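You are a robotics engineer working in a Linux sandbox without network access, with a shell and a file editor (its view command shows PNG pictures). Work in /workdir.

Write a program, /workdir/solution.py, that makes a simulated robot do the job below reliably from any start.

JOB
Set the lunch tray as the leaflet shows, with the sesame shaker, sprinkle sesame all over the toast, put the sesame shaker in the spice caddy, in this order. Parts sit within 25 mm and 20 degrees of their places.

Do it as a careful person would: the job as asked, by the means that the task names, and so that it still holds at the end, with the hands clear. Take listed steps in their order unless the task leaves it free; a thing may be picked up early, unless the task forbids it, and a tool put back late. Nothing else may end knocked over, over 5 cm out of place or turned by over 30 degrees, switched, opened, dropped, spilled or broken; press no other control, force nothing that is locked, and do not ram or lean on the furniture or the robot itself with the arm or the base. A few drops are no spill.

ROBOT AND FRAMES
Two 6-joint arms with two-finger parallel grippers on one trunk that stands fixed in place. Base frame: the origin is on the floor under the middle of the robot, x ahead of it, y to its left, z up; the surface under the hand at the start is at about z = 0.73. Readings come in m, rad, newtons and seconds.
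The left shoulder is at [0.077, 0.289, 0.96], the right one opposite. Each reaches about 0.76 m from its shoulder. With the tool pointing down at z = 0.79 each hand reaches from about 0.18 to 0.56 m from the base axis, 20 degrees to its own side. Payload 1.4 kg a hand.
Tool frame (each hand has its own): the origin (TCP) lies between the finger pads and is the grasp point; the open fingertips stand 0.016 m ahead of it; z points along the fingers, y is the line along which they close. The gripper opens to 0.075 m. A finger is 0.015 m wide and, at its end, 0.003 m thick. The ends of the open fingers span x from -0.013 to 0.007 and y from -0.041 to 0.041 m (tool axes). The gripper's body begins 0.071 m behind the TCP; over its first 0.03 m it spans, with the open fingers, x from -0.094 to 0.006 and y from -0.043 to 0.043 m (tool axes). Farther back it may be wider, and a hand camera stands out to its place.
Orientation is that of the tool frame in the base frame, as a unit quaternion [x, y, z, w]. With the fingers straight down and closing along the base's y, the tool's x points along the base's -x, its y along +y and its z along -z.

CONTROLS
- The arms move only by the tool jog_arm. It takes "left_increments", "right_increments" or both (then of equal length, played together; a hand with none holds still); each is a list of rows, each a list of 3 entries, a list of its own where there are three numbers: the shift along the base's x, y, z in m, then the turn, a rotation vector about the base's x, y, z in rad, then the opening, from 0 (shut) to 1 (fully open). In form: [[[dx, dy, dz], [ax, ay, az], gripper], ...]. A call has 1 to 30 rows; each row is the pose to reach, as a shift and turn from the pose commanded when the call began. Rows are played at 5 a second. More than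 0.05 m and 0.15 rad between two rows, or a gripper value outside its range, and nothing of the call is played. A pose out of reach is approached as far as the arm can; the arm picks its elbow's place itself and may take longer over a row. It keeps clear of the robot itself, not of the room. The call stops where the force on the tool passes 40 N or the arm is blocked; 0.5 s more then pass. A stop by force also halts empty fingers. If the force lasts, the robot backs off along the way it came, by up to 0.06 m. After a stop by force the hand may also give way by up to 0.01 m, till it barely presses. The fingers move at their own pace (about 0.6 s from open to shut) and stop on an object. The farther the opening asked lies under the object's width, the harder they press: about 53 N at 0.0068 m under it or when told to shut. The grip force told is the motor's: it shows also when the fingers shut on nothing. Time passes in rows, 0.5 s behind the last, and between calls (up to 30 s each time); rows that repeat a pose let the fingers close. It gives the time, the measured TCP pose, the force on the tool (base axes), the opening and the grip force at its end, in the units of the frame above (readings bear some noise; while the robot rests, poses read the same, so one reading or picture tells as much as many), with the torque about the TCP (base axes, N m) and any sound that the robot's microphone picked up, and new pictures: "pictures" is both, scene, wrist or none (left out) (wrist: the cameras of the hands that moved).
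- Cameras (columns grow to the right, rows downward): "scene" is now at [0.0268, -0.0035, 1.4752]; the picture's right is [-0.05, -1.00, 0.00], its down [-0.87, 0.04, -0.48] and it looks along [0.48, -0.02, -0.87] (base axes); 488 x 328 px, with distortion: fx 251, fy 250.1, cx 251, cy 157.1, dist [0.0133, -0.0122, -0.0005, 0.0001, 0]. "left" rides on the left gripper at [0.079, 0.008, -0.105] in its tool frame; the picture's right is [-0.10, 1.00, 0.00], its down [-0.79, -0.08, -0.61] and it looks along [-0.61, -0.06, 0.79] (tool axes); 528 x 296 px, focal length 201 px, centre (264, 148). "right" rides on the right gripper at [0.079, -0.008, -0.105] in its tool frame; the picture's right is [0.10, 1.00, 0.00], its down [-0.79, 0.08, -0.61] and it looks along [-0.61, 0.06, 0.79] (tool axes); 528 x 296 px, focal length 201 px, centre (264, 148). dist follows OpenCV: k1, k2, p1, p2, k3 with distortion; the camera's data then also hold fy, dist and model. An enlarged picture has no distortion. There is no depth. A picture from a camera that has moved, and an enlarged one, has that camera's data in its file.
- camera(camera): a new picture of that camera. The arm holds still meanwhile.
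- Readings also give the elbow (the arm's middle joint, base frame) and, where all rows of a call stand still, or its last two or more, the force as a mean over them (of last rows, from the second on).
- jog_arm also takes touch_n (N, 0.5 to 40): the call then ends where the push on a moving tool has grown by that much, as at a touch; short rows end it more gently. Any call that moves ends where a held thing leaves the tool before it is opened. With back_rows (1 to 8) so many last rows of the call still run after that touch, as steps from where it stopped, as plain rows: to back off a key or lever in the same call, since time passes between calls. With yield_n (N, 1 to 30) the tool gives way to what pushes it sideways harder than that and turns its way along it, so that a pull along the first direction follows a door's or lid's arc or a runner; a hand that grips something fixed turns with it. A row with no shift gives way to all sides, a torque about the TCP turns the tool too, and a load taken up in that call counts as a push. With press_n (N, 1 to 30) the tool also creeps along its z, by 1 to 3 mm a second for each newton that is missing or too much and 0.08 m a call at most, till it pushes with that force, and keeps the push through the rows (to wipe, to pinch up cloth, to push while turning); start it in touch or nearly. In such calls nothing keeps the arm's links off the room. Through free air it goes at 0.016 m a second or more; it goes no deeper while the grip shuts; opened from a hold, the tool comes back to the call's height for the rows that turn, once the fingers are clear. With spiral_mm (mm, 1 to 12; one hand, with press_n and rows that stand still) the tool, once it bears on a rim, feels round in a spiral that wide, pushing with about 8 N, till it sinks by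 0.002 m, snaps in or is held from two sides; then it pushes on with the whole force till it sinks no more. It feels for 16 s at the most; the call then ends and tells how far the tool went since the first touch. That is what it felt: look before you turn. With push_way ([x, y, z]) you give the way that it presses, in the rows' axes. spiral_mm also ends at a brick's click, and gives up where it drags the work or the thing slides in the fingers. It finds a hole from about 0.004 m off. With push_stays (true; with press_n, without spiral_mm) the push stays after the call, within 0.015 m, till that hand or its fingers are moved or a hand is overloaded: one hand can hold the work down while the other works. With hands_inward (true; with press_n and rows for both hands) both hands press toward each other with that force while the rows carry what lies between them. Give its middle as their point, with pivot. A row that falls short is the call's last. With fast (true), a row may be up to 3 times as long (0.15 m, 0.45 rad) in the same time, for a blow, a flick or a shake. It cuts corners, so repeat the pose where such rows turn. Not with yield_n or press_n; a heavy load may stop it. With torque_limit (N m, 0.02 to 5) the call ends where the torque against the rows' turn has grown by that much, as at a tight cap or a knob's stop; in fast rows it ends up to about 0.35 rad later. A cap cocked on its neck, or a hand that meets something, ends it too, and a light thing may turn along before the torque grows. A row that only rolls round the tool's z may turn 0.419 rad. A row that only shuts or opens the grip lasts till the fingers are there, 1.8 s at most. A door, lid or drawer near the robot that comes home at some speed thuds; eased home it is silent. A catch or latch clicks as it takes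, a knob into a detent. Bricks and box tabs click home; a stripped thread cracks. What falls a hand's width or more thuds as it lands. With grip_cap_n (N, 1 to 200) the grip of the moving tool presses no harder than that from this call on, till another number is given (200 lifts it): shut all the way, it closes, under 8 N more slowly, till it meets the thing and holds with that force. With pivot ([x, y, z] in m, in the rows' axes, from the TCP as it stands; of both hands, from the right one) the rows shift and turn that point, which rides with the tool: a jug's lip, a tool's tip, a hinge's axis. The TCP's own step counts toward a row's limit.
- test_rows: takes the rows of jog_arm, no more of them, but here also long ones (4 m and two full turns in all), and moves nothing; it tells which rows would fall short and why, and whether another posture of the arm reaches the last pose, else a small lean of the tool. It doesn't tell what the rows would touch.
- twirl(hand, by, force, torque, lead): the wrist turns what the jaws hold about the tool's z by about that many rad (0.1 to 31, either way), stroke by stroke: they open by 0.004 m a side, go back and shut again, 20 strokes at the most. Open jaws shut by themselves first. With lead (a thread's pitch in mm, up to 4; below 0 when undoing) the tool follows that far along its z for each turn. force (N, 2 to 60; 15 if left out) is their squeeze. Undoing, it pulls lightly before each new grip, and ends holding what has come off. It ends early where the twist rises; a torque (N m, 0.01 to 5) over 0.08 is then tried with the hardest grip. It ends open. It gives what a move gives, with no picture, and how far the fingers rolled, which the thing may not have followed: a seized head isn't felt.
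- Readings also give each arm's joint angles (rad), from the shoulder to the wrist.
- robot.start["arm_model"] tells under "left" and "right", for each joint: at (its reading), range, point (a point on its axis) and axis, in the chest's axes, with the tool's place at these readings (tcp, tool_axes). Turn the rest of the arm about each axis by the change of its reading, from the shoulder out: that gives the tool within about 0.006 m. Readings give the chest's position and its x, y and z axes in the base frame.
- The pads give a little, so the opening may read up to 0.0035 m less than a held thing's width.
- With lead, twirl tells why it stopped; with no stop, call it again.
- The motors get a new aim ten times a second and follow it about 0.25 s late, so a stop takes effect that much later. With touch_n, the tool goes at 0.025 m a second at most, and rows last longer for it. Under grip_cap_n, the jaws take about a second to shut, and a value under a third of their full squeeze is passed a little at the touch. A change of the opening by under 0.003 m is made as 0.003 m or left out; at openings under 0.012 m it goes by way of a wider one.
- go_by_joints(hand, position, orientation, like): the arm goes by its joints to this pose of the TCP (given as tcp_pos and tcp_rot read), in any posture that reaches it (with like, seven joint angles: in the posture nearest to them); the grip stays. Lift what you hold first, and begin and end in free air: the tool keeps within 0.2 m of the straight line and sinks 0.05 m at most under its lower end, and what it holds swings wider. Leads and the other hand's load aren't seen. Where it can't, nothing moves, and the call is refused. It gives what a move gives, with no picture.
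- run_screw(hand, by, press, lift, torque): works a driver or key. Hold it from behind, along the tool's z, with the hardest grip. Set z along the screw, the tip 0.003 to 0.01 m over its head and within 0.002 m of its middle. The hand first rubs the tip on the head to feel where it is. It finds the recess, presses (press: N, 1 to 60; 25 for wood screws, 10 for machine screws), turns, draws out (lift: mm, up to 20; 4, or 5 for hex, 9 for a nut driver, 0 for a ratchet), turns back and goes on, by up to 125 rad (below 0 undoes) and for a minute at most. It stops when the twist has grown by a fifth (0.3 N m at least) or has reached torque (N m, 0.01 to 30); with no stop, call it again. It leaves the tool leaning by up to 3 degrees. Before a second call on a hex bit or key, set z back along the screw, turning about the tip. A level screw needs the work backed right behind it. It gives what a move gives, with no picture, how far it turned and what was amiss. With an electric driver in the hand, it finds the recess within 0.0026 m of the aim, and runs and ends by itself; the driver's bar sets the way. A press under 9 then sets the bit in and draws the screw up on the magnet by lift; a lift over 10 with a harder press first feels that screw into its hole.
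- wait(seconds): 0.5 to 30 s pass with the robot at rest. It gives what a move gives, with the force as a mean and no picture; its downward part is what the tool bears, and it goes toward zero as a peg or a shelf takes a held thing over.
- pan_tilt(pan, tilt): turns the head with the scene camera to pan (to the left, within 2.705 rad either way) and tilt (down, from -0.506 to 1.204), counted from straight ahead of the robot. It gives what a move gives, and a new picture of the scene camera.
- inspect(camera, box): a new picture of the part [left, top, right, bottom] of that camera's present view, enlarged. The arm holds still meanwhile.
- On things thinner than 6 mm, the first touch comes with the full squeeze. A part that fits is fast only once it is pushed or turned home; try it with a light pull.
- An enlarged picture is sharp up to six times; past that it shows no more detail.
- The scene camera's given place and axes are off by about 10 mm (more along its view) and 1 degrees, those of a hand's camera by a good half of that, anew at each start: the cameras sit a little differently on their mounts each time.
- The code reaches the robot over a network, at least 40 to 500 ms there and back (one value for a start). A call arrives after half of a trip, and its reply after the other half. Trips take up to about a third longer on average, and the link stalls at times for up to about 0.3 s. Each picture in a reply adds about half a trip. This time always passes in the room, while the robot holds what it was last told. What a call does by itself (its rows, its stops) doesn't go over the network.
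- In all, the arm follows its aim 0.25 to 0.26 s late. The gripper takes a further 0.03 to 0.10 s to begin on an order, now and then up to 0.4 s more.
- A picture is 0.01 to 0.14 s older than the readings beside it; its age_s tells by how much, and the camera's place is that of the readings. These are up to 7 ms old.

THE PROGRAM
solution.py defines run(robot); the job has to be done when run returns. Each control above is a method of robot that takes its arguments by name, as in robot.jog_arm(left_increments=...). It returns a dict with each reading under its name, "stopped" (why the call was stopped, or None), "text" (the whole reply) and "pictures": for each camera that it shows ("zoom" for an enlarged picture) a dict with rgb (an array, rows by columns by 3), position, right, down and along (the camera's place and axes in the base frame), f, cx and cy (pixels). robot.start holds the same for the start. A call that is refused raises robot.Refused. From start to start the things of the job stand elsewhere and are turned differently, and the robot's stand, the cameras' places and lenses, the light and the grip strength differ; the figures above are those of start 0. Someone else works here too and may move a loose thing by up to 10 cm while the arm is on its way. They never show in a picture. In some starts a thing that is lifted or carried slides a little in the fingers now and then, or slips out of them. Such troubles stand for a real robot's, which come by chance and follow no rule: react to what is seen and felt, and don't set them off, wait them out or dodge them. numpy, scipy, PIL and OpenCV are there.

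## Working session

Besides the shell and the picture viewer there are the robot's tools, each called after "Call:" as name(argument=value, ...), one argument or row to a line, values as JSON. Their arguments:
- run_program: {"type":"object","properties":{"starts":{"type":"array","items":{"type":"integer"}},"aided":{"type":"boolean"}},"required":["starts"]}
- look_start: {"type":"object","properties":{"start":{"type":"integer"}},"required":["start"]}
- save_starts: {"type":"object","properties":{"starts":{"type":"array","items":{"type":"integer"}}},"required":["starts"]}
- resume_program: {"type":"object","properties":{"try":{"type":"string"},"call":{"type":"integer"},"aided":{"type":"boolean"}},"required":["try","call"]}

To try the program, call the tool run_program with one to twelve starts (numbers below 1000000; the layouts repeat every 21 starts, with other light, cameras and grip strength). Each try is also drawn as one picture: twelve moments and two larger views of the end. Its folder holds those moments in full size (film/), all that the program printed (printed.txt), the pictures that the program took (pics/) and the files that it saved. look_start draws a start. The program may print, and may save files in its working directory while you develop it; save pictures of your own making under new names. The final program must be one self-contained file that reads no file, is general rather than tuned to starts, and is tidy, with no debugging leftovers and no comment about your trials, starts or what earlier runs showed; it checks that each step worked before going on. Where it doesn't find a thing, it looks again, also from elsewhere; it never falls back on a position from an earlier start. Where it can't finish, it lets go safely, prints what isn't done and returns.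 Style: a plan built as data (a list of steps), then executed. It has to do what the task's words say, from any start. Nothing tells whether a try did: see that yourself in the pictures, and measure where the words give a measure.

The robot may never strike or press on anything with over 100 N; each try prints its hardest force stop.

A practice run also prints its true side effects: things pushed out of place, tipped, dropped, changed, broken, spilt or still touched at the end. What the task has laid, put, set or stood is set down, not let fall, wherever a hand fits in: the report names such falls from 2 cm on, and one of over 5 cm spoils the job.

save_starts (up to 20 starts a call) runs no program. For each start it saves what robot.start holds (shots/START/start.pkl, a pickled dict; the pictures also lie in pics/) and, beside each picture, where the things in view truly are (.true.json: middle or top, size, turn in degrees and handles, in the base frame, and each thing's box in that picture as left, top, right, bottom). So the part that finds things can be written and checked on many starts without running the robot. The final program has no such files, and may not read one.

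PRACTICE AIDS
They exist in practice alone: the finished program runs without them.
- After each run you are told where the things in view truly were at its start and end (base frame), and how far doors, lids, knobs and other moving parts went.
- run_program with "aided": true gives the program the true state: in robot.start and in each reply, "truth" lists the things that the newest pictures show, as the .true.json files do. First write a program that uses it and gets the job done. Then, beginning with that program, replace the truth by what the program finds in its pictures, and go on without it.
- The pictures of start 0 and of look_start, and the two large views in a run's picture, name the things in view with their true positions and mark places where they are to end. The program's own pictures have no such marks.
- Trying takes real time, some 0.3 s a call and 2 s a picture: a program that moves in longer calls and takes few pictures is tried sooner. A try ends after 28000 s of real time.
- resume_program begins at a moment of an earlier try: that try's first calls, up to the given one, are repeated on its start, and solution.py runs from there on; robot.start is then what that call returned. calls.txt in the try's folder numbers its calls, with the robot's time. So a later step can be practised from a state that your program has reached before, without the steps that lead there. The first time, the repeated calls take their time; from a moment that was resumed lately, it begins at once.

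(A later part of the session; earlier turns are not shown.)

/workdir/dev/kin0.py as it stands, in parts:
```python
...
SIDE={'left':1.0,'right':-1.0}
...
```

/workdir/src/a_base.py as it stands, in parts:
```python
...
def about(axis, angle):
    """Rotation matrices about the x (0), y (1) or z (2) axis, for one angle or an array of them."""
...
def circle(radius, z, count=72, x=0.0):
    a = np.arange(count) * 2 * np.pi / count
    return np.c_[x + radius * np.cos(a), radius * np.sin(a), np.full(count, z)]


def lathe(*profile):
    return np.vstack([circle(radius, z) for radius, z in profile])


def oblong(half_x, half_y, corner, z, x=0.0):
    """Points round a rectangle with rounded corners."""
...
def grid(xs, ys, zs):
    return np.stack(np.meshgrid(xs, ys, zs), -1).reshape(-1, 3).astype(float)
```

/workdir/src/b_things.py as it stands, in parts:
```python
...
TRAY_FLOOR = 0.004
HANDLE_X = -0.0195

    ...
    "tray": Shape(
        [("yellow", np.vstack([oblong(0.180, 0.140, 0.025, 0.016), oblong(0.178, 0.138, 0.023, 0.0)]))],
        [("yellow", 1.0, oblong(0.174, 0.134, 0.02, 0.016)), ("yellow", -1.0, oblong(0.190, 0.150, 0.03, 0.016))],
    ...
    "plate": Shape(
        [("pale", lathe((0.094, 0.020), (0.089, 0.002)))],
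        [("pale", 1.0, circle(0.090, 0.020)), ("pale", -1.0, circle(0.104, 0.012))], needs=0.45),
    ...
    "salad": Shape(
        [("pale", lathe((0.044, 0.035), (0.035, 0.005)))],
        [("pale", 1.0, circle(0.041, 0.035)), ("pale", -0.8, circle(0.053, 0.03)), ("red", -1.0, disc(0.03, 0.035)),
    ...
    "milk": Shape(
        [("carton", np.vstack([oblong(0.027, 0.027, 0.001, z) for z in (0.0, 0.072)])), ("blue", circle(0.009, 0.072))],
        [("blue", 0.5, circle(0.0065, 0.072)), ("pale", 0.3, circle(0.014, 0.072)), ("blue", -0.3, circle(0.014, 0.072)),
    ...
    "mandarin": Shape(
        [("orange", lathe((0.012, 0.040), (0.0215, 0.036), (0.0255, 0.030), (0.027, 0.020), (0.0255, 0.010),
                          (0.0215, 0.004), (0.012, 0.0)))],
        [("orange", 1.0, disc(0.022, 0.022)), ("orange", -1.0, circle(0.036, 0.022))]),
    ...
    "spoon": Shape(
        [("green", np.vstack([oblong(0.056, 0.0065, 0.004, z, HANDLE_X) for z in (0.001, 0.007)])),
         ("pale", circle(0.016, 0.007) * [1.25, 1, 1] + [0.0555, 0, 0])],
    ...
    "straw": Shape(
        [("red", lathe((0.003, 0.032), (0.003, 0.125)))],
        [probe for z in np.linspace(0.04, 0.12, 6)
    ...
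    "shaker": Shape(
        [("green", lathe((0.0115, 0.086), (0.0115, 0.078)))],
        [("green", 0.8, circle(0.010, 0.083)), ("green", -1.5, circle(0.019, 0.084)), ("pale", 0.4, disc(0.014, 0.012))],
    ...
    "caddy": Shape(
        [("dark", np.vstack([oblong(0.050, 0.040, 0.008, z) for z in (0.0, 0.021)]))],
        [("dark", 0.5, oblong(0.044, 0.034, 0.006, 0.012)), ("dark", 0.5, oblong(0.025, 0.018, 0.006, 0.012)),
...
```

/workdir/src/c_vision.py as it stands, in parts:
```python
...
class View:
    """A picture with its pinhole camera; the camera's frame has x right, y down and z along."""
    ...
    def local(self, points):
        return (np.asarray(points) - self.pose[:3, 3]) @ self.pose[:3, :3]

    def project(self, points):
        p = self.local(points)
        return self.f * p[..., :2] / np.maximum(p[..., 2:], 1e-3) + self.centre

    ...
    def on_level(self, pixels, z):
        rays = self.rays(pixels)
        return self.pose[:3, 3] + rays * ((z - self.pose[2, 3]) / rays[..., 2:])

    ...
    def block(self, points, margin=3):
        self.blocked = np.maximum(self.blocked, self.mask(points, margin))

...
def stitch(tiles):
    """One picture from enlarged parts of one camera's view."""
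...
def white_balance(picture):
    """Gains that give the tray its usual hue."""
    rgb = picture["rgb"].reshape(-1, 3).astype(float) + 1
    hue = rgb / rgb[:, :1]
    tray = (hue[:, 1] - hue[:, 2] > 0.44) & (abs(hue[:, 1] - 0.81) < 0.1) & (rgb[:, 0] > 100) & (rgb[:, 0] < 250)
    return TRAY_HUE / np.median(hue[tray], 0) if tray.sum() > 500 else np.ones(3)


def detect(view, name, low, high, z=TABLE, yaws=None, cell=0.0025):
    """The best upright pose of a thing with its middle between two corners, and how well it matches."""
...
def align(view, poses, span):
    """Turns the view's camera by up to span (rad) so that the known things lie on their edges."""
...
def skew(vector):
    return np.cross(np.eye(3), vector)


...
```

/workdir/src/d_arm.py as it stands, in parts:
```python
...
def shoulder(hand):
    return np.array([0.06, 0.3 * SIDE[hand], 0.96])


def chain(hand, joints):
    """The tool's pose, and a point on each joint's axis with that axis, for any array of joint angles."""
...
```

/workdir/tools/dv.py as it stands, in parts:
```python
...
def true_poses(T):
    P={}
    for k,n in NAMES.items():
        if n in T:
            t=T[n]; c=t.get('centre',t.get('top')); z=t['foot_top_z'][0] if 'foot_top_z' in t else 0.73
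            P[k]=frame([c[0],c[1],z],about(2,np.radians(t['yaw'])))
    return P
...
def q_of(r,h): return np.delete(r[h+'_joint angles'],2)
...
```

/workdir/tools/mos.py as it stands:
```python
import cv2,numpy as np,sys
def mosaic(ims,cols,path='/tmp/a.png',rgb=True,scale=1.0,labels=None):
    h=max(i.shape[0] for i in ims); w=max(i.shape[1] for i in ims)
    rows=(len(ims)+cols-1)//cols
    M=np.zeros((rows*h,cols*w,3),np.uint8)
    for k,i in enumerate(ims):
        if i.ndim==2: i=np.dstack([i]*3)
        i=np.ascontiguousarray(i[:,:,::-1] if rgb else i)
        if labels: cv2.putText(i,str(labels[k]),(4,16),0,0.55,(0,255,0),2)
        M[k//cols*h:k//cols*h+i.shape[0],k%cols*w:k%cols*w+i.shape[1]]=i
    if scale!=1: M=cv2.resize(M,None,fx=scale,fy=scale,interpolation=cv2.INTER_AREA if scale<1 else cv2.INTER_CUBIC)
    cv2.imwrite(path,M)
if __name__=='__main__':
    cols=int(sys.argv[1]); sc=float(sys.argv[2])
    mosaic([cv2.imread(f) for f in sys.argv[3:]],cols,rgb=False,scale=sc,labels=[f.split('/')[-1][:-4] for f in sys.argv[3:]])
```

```bash
cd /workdir; python3 - <<'EOF'
s=open('src/b_things.py').read()
s=s.replace("oblong(0.180, 0.140, 0.025, 0.016), oblong(0.178, 0.138, 0.023, 0.0)","oblong(0.180, 0.140, 0.028, 0.016), oblong(0.178, 0.138, 0.026, 0.0)")
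s=s.replace("lathe((0.094, 0.020), (0.089, 0.002))","lathe((0.094, 0.020), (0.0933, 0.017))")
s=s.replace("(0.035, 0.005)","(0.0345, 0.005)")
s=s.replace("""lathe((0.012, 0.040), (0.0215, 0.036), (0.0255, 0.030), (0.027, 0.020), (0.0255, 0.010),
                          (0.0215, 0.004), (0.012, 0.0))""","""lathe((0.012, 0.039), (0.0205, 0.0353), (0.0246, 0.0295), (0.027, 0.020), (0.0246, 0.0105),
                          (0.0205, 0.0047), (0.012, 0.0))""")
s=s.replace('("blue", circle(0.009, 0.072))','("blue", circle(0.008, 0.072))')
s=s.replace("oblong(0.056, 0.0065, 0.004, z, HANDLE_X)","oblong(0.0545, 0.006, 0.004, z, HANDLE_X)").replace("HANDLE_X = -0.0195","HANDLE_X = -0.020")
s=s.replace("(0.003, 0.032), (0.003, 0.125)","(0.003, 0.030), (0.003, 0.125)").replace("(0.0115, 0.086), (0.0115, 0.078)","(0.0118, 0.086), (0.0118, 0.078)")
s=s.replace("oblong(0.050, 0.040, 0.008, z) for z in (0.0, 0.021)","oblong(0.049, 0.039, 0.008, z) for z in (0.0, 0.020)")
open('src/b_things.py','w').write(s)
EOF
python3 /tmp/t2.py | tail -5 | head -2; python3 /tmp/t5.py | grep -E "plate|tray"; echo
cat > /tmp/t6.py <<'EOF'
exec(open('/workdir/tools/dv.py').read())
from scipy.optimize import minimize
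from collections import defaultdict
D=pickle.load(open('/tmp/D.pkl','rb'))
G=defaultdict(list)
def feats(d):
    h=d['h']; T,pts,ax=chain(h,d['q']); p=d['cam'][:3,3]
    J=np.vstack([np.cross(ax,p-pts).T,ax.T])
    def rigid(R,o): return np.block([[R,-skew(p-o)@R],[0*R,R]])
    A=about(2,-SIDE[h]*d['q'][0]); t=T[:3,3]
    m=[1.0,0.6,0.5]; c=[(pts[1]+pts[2])/2,(pts[2]+pts[3])/2,(pts[4]+t)/2]
    tau=np.array([0]+[sum(m[k]*9.8*np.cross(c[k]-pts[j],-UP)@ax[j] for k in range(min(j-1,2),3)) for j in range(1,5)]+[0])
    return dict(J=J,tool=rigid(T[:3,:3],t),arm=rigid(A,t),base=rigid(np.eye(3),shoulder(h)),grav=J*tau,tcp=rigid(np.eye(3),t))
for d in D:
    if d['ok']>0.7:
        d['F']=feats(d); d['e']=gap(d['T']@d['mount'],d['cam']); d['C']=np.linalg.inv(d['info']+np.eye(6)*10); G[d['i'],d['h']].append(d)
keys=['J','tool','arm','base','grav']
def build(x,g):
    s=np.exp(x); sd=np.r_[s[:6],[s[6]]*3,[s[7]]*3,[s[8]]*3,[s[9]]*3,[s[10]]*3,[s[11]]*3,[s[12]]*6]
    F=np.vstack([np.hstack([d['F'][k] for k in keys]) for d in g]); K=(F*sd**2)@F.T
    for k,d in enumerate(g):
        K[6*k:6*k+6,6*k:6*k+6]+=d['C']*s[13]**2+(d['F']['J']*s[14:20]**2)@d['F']['J'].T+(d['F']['tcp']*np.r_[[s[20]]*3,[s[21]]*3]**2)@d['F']['tcp'].T
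    mu=np.concatenate([d['F']['tool'][:,[0,2,4]]@x[22:25]*0.01+d['F']['grav'][:,1:5]@x[25:29]*0.01 for d in g])
    return K,np.concatenate([d['e'] for d in g])-mu
def nll(x):
    t=0
    for g in G.values():
        K,e=build(x,g); L=np.linalg.cholesky(K); z=np.linalg.solve(L,e); t+=0.5*z@z+np.log(np.diag(L)).sum()
    return t
x0=np.r_[np.log([.02]*6+[.002,.01,.003,.02,.002,.005,.002,1]+[.002]*6+[.0005,.002]),np.zeros(7)]
r=minimize(nll,x0,method='L-BFGS-B',bounds=[(-9,2)]*22+[(-5,5)]*7,options=dict(maxiter=60)); x=r.x; s=np.exp(x)*1000
print('J',s[:6],'tool',s[6:8],'arm',s[8:10],'base',s[10:12],'grav',s[12],'meas',s[13],'\nnoiseJ',s[14:20],'tcp',s[20:22],'mean tool x,z,pitch',x[22:25]*10,'grav',x[25:29]*10,r.fun)
E=[]
for g in G.values():
    K,e=build(x,g); Ki=np.linalg.inv(K); a=Ki@e
    for k,d in enumerate(g):
        sl=slice(6*k,6*k+6)
        if k>1: E.append(np.linalg.solve(d['F']['tcp'],np.linalg.solve(Ki[sl,sl],a[sl])))
print('LOO',np.std(E,0)*1000,np.median(np.abs(E),0)*1000)
EOF
python3 /tmp/t6.py
```

```text
[-3.846  0.813  4.772  0.437 -0.171 -1.831] [4.563 4.085 5.337 3.834 0.658 5.872]
[0.688 0.761 0.836 0.895]
 ('plate', 'pale'): 16 -0.1/-0.3 | 20 0.1/0.0 | 
 ('tray', 'yellow'): 0 0.7/-0.4 | 16 -0.1/-0.0 | corner16 0.0/0.0 | 

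J [ 0.986  1.366  3.518 39.94  20.953 33.672] tool [0.14 5.72] arm [1.361 0.27 ] base [5.668 9.172] grav 0.13080428962541277 meas 736.6265817705478 
noiseJ [1.927 1.897 0.123 2.549 2.676 6.286] tcp [0.171 0.557] mean tool x,z,pitch [ 0.964 -1.088  3.409] grav [ 1.601  1.255 28.994 42.825] -4901.408723989859
LOO [1.551 1.232 1.31  5.663 6.092 9.095] [0.886 0.762 0.607 3.044 3.759 7.392]
```

```bash
cd /workdir
cat > /tmp/t7.py <<'EOF'
exec(open('/workdir/tools/dv.py').read())
o=pickle.load(open('runs/007_start6/survey.pkl','rb')); P=true_poses(o['T'])
pic=stitch([z['pictures']['zoom'] for z in o['tiles']]); v=View(pic,white_balance(pic))
sp={n:np.array([.0004,.0004,0,0,0,0.006 if SHAPES[n].period else 0]) for n in P}
align(v,P,0.045); fit(v,P,sp,(v.given,np.diag([.01]*3+[.02]*3)**2),reaches=(12,8,5,3,2,2))
for z in (0.86,0.893): print(v.on_level([[82,1270-656],[1220,1178-656]],z))
D=pickle.load(open('/tmp/D.pkl','rb')); ims=[]
box=grid([-0.1,0.16],[-0.4,0.4],[0.893,0.86])
L=[]
for i in range(10):
    o=pickle.load(open(f'runs/007_start{i}/survey.pkl','rb'))
    for h,r in o['wrist']:
        d=[d for d in D if d['i']==i and d['h']==h and np.allclose(d['q'],q_of(r,h))]
        if d and d[0]['ok']>0.8: L.append((d[0]['cam'][0,2],d[0]['cam'],r['pictures'][h]))
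L.sort(key=lambda x:x[0])
for _,cam,p in L[:4]:
    v=View(p,pose=cam); im=np.clip(v.rgb*1.6,0,255).astype(np.uint8)
    for z,c in ((0.893,(0,255,255)),(0.873,(255,0,255)),(0.853,(0,255,0))):
        X=grid([0.16],np.linspace(-.4,.4,41),[z]); X=X[v.local(X)[:,2]>0.03]
        for u in v.project(X): cv2.circle(im,tuple(u.astype(int)),1,c,-1)
    ims.append(im); print(cam[:3,3])
mosaic(ims,2)
EOF
python3 /tmp/t7.py
```

```text
[[ 0.163  0.431  0.86 ]
 [ 0.162 -0.429  0.86 ]]
[[ 0.157  0.408  0.893]
 [ 0.155 -0.407  0.893]]
[ 0.314 -0.281  1.013]
[0.321 0.369 1.002]
[0.369 0.344 1.052]
[0.42  0.166 1.046]
```

View /tmp/a.png

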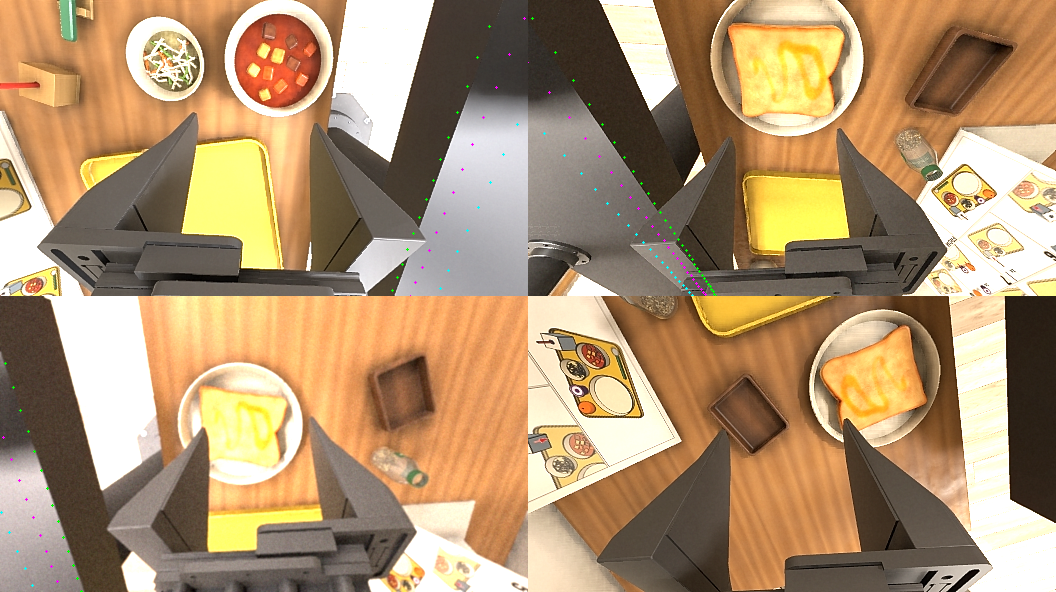

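```bash
cd /workdir && ls -la . src tools dev runs && cat src/a_base.py src/b_things.py
```

```text
.:
total 48
drwxr-xr-x  9 agent agent 4096 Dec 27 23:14 .
drwxr-xr-x 22 root  root  4096 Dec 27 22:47 ..
drwxr-xr-x  2 agent agent 4096 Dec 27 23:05 dev
drwxr-xr-x  2 agent agent 4096 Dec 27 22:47 pics
drwxr-xr-x 17 agent agent 4096 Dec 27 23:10 runs
drwxr-xr-x 22 agent agent 4096 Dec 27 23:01 shots
-rw-r--r--  1 agent agent 4917 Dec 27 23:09 solution.py
drwxr-xr-x  2 agent agent 4096 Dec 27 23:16 src
drwxr-xr-x  3 agent agent 4096 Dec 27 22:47 start0
drwxr-xr-x  2 agent agent 4096 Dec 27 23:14 tools

dev:
total 12
drwxr-xr-x 2 agent agent 4096 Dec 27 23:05 .
drwxr-xr-x 9 agent agent 4096 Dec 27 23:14 ..
-rw-r--r-- 1 agent agent 2609 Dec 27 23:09 kin0.py

runs:
total 68
drwxr-xr-x 17 agent agent 4096 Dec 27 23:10 .
drwxr-xr-x  9 agent agent 4096 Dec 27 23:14 ..
drwxr-xr-x  3 agent agent 4096 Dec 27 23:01 002_start1
drwxr-xr-x  4 agent agent 4096 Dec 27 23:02 003_start0
drwxr-xr-x  4 agent agent 4096 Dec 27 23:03 004_start0
drwxr-xr-x  4 agent agent 4096 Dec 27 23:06 005_start0
drwxr-xr-x  4 agent agent 4096 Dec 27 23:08 006_start0
drwxr-xr-x  4 agent agent 4096 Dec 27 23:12 007_start0
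drwxr-xr-x  4 agent agent 4096 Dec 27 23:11 007_start1
drwxr-xr-x  4 agent agent 4096 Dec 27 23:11 007_start2
drwxr-xr-x  4 agent agent 4096 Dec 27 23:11 007_start3
drwxr-xr-x  4 agent agent 4096 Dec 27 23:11 007_start4
drwxr-xr-x  4 agent agent 4096 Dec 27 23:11 007_start5
drwxr-xr-x  4 agent agent 4096 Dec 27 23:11 007_start6
drwxr-xr-x  4 agent agent 4096 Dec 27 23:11 007_start7
drwxr-xr-x  4 agent agent 4096 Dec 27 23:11 007_start8
drwxr-xr-x  4 agent agent 4096 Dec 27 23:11 007_start9

src:
total 44
drwxr-xr-x 2 agent agent  4096 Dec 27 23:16 .
drwxr-xr-x 9 agent agent  4096 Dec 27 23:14 ..
-rw-r--r-- 1 agent agent  3369 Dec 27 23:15 a_base.py
-rw-r--r-- 1 agent agent  4411 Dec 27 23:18 b_things.py
-rw-r--r-- 1 agent agent 13491 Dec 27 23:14 c_vision.py
-rw-r--r-- 1 agent agent  4311 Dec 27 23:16 d_arm.py

tools:
total 16
drwxr-xr-x 2 agent agent 4096 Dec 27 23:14 .
drwxr-xr-x 9 agent agent 4096 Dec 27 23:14 ..
-rw-r--r-- 1 agent agent 1522 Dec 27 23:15 dv.py
-rw-r--r-- 1 agent agent  861 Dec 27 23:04 mos.py
"""Sets a school lunch tray as its leaflet shows, sprinkles sesame on the toast, stows the shaker."""
import cv2
import numpy as np
from scipy.optimize import least_squares
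from scipy.spatial.transform import Rotation

# ---------------------------------------------------------------- geometry

TABLE = 0.73
UP = np.array([0.0, 0.0, 1.0])
DOWN = np.diag([-1.0, 1.0, -1.0])
SIDE = {"left": 1.0, "right": -1.0}


def turn(vector):
    return Rotation.from_rotvec(vector).as_matrix()


def rotvec(matrix):
    return Rotation.from_matrix(matrix).as_rotvec()


def about(axis, angle):
    """Rotation matrices about the x (0), y (1) or z (2) axis, for one angle or an array of them."""
    angle = np.asarray(angle, float)
    m = np.zeros(angle.shape + (3, 3))
    i, j = (axis + 1) % 3, (axis + 2) % 3
    m[..., axis, axis] = 1.0
    m[..., i, i] = m[..., j, j] = np.cos(angle)
    m[..., j, i] = np.sin(angle)
    m[..., i, j] = -np.sin(angle)
    return m


def frame(position=(0.0, 0.0, 0.0), rotation=np.eye(3)):
    """Homogeneous transforms, for one pose or arrays of them."""
    position, rotation = np.asarray(position, float), np.asarray(rotation, float)
    m = np.zeros(np.broadcast_shapes(position.shape[:-1], rotation.shape[:-2]) + (4, 4))
    m[..., :3, :3], m[..., :3, 3], m[..., 3, 3] = rotation, position, 1.0
    return m


def inverse(pose):
    back = np.swapaxes(pose[..., :3, :3], -1, -2)
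    return frame(-(back @ pose[..., :3, 3:])[..., 0], back)


def apply(pose, points):
    return np.asarray(points) @ np.swapaxes(pose[..., :3, :3], -1, -2) + (
        pose[..., None, :3, 3] if pose.ndim > 2 else pose[:3, 3])


def shifted(pose, vector):
    return frame(pose[..., :3, 3] + vector, pose[..., :3, :3])


def nudged(pose, twist):
    """The pose shifted by twist[:3] and turned about its own origin by twist[3:] (base axes)."""
    return frame(pose[:3, 3] + twist[:3], turn(twist[3:]) @ pose[:3, :3])


def gap(start, end):
    """The twist that nudges start onto end."""
    return np.r_[end[:3, 3] - start[:3, 3], rotvec(end[:3, :3] @ start[:3, :3].T)]


def yaw_of(pose):
    return np.arctan2(pose[1, 0], pose[0, 0])


def wrap(angle, period=2 * np.pi):
    return (angle + period / 2) % period - period / 2


def unit(vector):
    return vector / np.linalg.norm(vector, axis=-1, keepdims=True)


def ramp(value, low, high):
    return np.clip((value - low) / (high - low), 0.0, 1.0)


def circle(radius, z, count=72, x=0.0):
    a = np.arange(count) * 2 * np.pi / count
    return np.c_[x + radius * np.cos(a), radius * np.sin(a), np.full(count, z)]


def lathe(*profile):
    return np.vstack([circle(radius, z) for radius, z in profile])


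def oblong(half_x, half_y, corner, z, x=0.0):
    """Points round a rectangle with rounded corners."""
    a = np.linspace(0, np.pi / 2, 7)
    arc = np.c_[half_x - corner + corner * np.cos(a), half_y - corner + corner * np.sin(a)]
    t = np.linspace(0, 1, 6, endpoint=False)
    quarter = np.vstack([arc, np.c_[t * (half_x - corner), np.full(6, half_y)],
                         np.c_[np.full(6, half_x), t * (half_y - corner)]])
    flat = np.vstack([quarter * sign for sign in ((1, 1), (-1, 1), (-1, -1), (1, -1))])
    return np.c_[flat[:, 0] + x, flat[:, 1], np.full(len(flat), z)]


def grid(xs, ys, zs):
    return np.stack(np.meshgrid(xs, ys, zs), -1).reshape(-1, 3).astype(float)


# ---------------------------------------------------------------- the things

TRAY_FLOOR = 0.004
HANDLE_X = -0.020


class Shape:
    """What a thing looks like, in its own frame (origin under its middle).

    outlines: (colour, points) whose convex hull is seen as an edge of that colour.
    probes:   (colour, weight, points at one height) that tell it from everything else.
    period:   the turn after which it looks the same; None for round things.
    """

    def __init__(self, outlines, probes, period=None, needs=0.5, hides=True):
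        self.outlines, self.probes, self.period, self.needs, self.hides = outlines, probes, period, needs, hides
        self.points = np.vstack([points for _, points in outlines])


def disc(radius, z):
    return lathe(*[(r, z) for r in np.linspace(0.2, 1, 5) * radius])


def line(x0, x1, y, z):
    return grid(np.linspace(x0, x1, 40), np.atleast_1d(y), [z])


SHAPES = {
    "tray": Shape(
        [("yellow", np.vstack([oblong(0.180, 0.140, 0.028, 0.016), oblong(0.178, 0.138, 0.026, 0.0)]))],
        [("yellow", 1.0, oblong(0.174, 0.134, 0.02, 0.016)), ("yellow", -1.0, oblong(0.190, 0.150, 0.03, 0.016))],
        np.pi, needs=0.4, hides=False),
    "leaflet": Shape(
        [("pale", np.vstack([grid([-0.21, 0.21], [0.0], [0.0]), grid([-0.21, 0.21], [0.12], [0.265])]))],
        [("pale", 0.5, line(-0.2, 0.2, 0.008, 0.0)), ("pale", -0.5, line(-0.2, 0.2, -0.008, 0.0)),
         ("pale", 0.5, grid([-0.203, 0.203], [0.02], [0.044])), ("pale", -0.5, grid([-0.218, 0.218], [0.02], [0.044]))],
        2 * np.pi),
    "plate": Shape(
        [("pale", lathe((0.094, 0.020), (0.0933, 0.017)))],
        [("pale", 1.0, circle(0.090, 0.020)), ("pale", -1.0, circle(0.104, 0.012))], needs=0.45),
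    "bowl": Shape(
        [("pale", lathe((0.056, 0.057), (0.049, 0.020), (0.032, 0.0)))],
        [("pale", 0.5, circle(0.054, 0.057)), ("red", 0.5, disc(0.036, 0.042)), ("pale", -0.5, circle(0.066, 0.05))]),
    "salad": Shape(
        [("pale", lathe((0.044, 0.035), (0.0345, 0.005)))],
        [("pale", 1.0, circle(0.041, 0.035)), ("pale", -0.8, circle(0.053, 0.03)), ("red", -1.0, disc(0.03, 0.035)),
         ("blue", -3.0, disc(0.035, 0.035))]),
    "milk": Shape(
        [("carton", np.vstack([oblong(0.027, 0.027, 0.001, z) for z in (0.0, 0.072)])), ("blue", circle(0.008, 0.072))],
        [("blue", 0.5, circle(0.0065, 0.072)), ("pale", 0.3, circle(0.014, 0.072)), ("blue", -0.3, circle(0.014, 0.072)),
         ("pale", 0.3, oblong(0.024, 0.024, 0.001, 0.072)), ("pale", -0.3, oblong(0.031, 0.031, 0.001, 0.072))],
        np.pi / 2),
    "mandarin": Shape(
        [("orange", lathe((0.012, 0.039), (0.0205, 0.0353), (0.0246, 0.0295), (0.027, 0.020), (0.0246, 0.0105),
                          (0.0205, 0.0047), (0.012, 0.0)))],
        [("orange", 1.0, disc(0.022, 0.022)), ("orange", -1.0, circle(0.036, 0.022))]),
    "jelly": Shape(
        [("cup", lathe((0.026, 0.0335), (0.018, 0.0))), ("purple", circle(0.0085, 0.0335))],
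        [("purple", 0.4, disc(0.006, 0.034)), ("pale", 0.3, circle(0.013, 0.034)), ("purple", -0.3, circle(0.013, 0.034)),
         ("purple", 0.3, circle(0.0195, 0.034))]),
    "spoon": Shape(
        [("green", np.vstack([oblong(0.0545, 0.006, 0.004, z, HANDLE_X) for z in (0.001, 0.007)])),
         ("pale", circle(0.016, 0.007) * [1.25, 1, 1] + [0.0555, 0, 0])],
        [("green", 0.7, line(-0.07, 0.03, 0.0, 0.005)), ("green", -0.7, line(-0.07, 0.03, [-0.014, 0.014], 0.005)),
         ("pale", 0.3, disc(0.012, 0.005) + [0.056, 0, 0])],
        2 * np.pi, hides=False),
    "straw": Shape(
        [("red", lathe((0.003, 0.030), (0.003, 0.125)))],
        [probe for z in np.linspace(0.04, 0.12, 6)
         for probe in (("red", 1 / 6, circle(0.0005, z)), ("red", -1 / 6, circle(0.011, z)))]
        + [("red", -0.3, circle(0.0005, 0.14))],
        needs=0.4),
    "shaker": Shape(
        [("green", lathe((0.0118, 0.086), (0.0118, 0.078)))],
        [("green", 0.8, circle(0.010, 0.083)), ("green", -1.5, circle(0.019, 0.084)), ("pale", 0.4, disc(0.014, 0.012))],
        needs=0.4, hides=False),
    "caddy": Shape(
        [("dark", np.vstack([oblong(0.049, 0.039, 0.008, z) for z in (0.0, 0.020)]))],
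        [("dark", 0.5, oblong(0.044, 0.034, 0.006, 0.012)), ("dark", 0.5, oblong(0.025, 0.018, 0.006, 0.012)),
         ("dark", -1.0, oblong(0.062, 0.052, 0.012, 0.012))],
        np.pi, needs=0.4),
}
```

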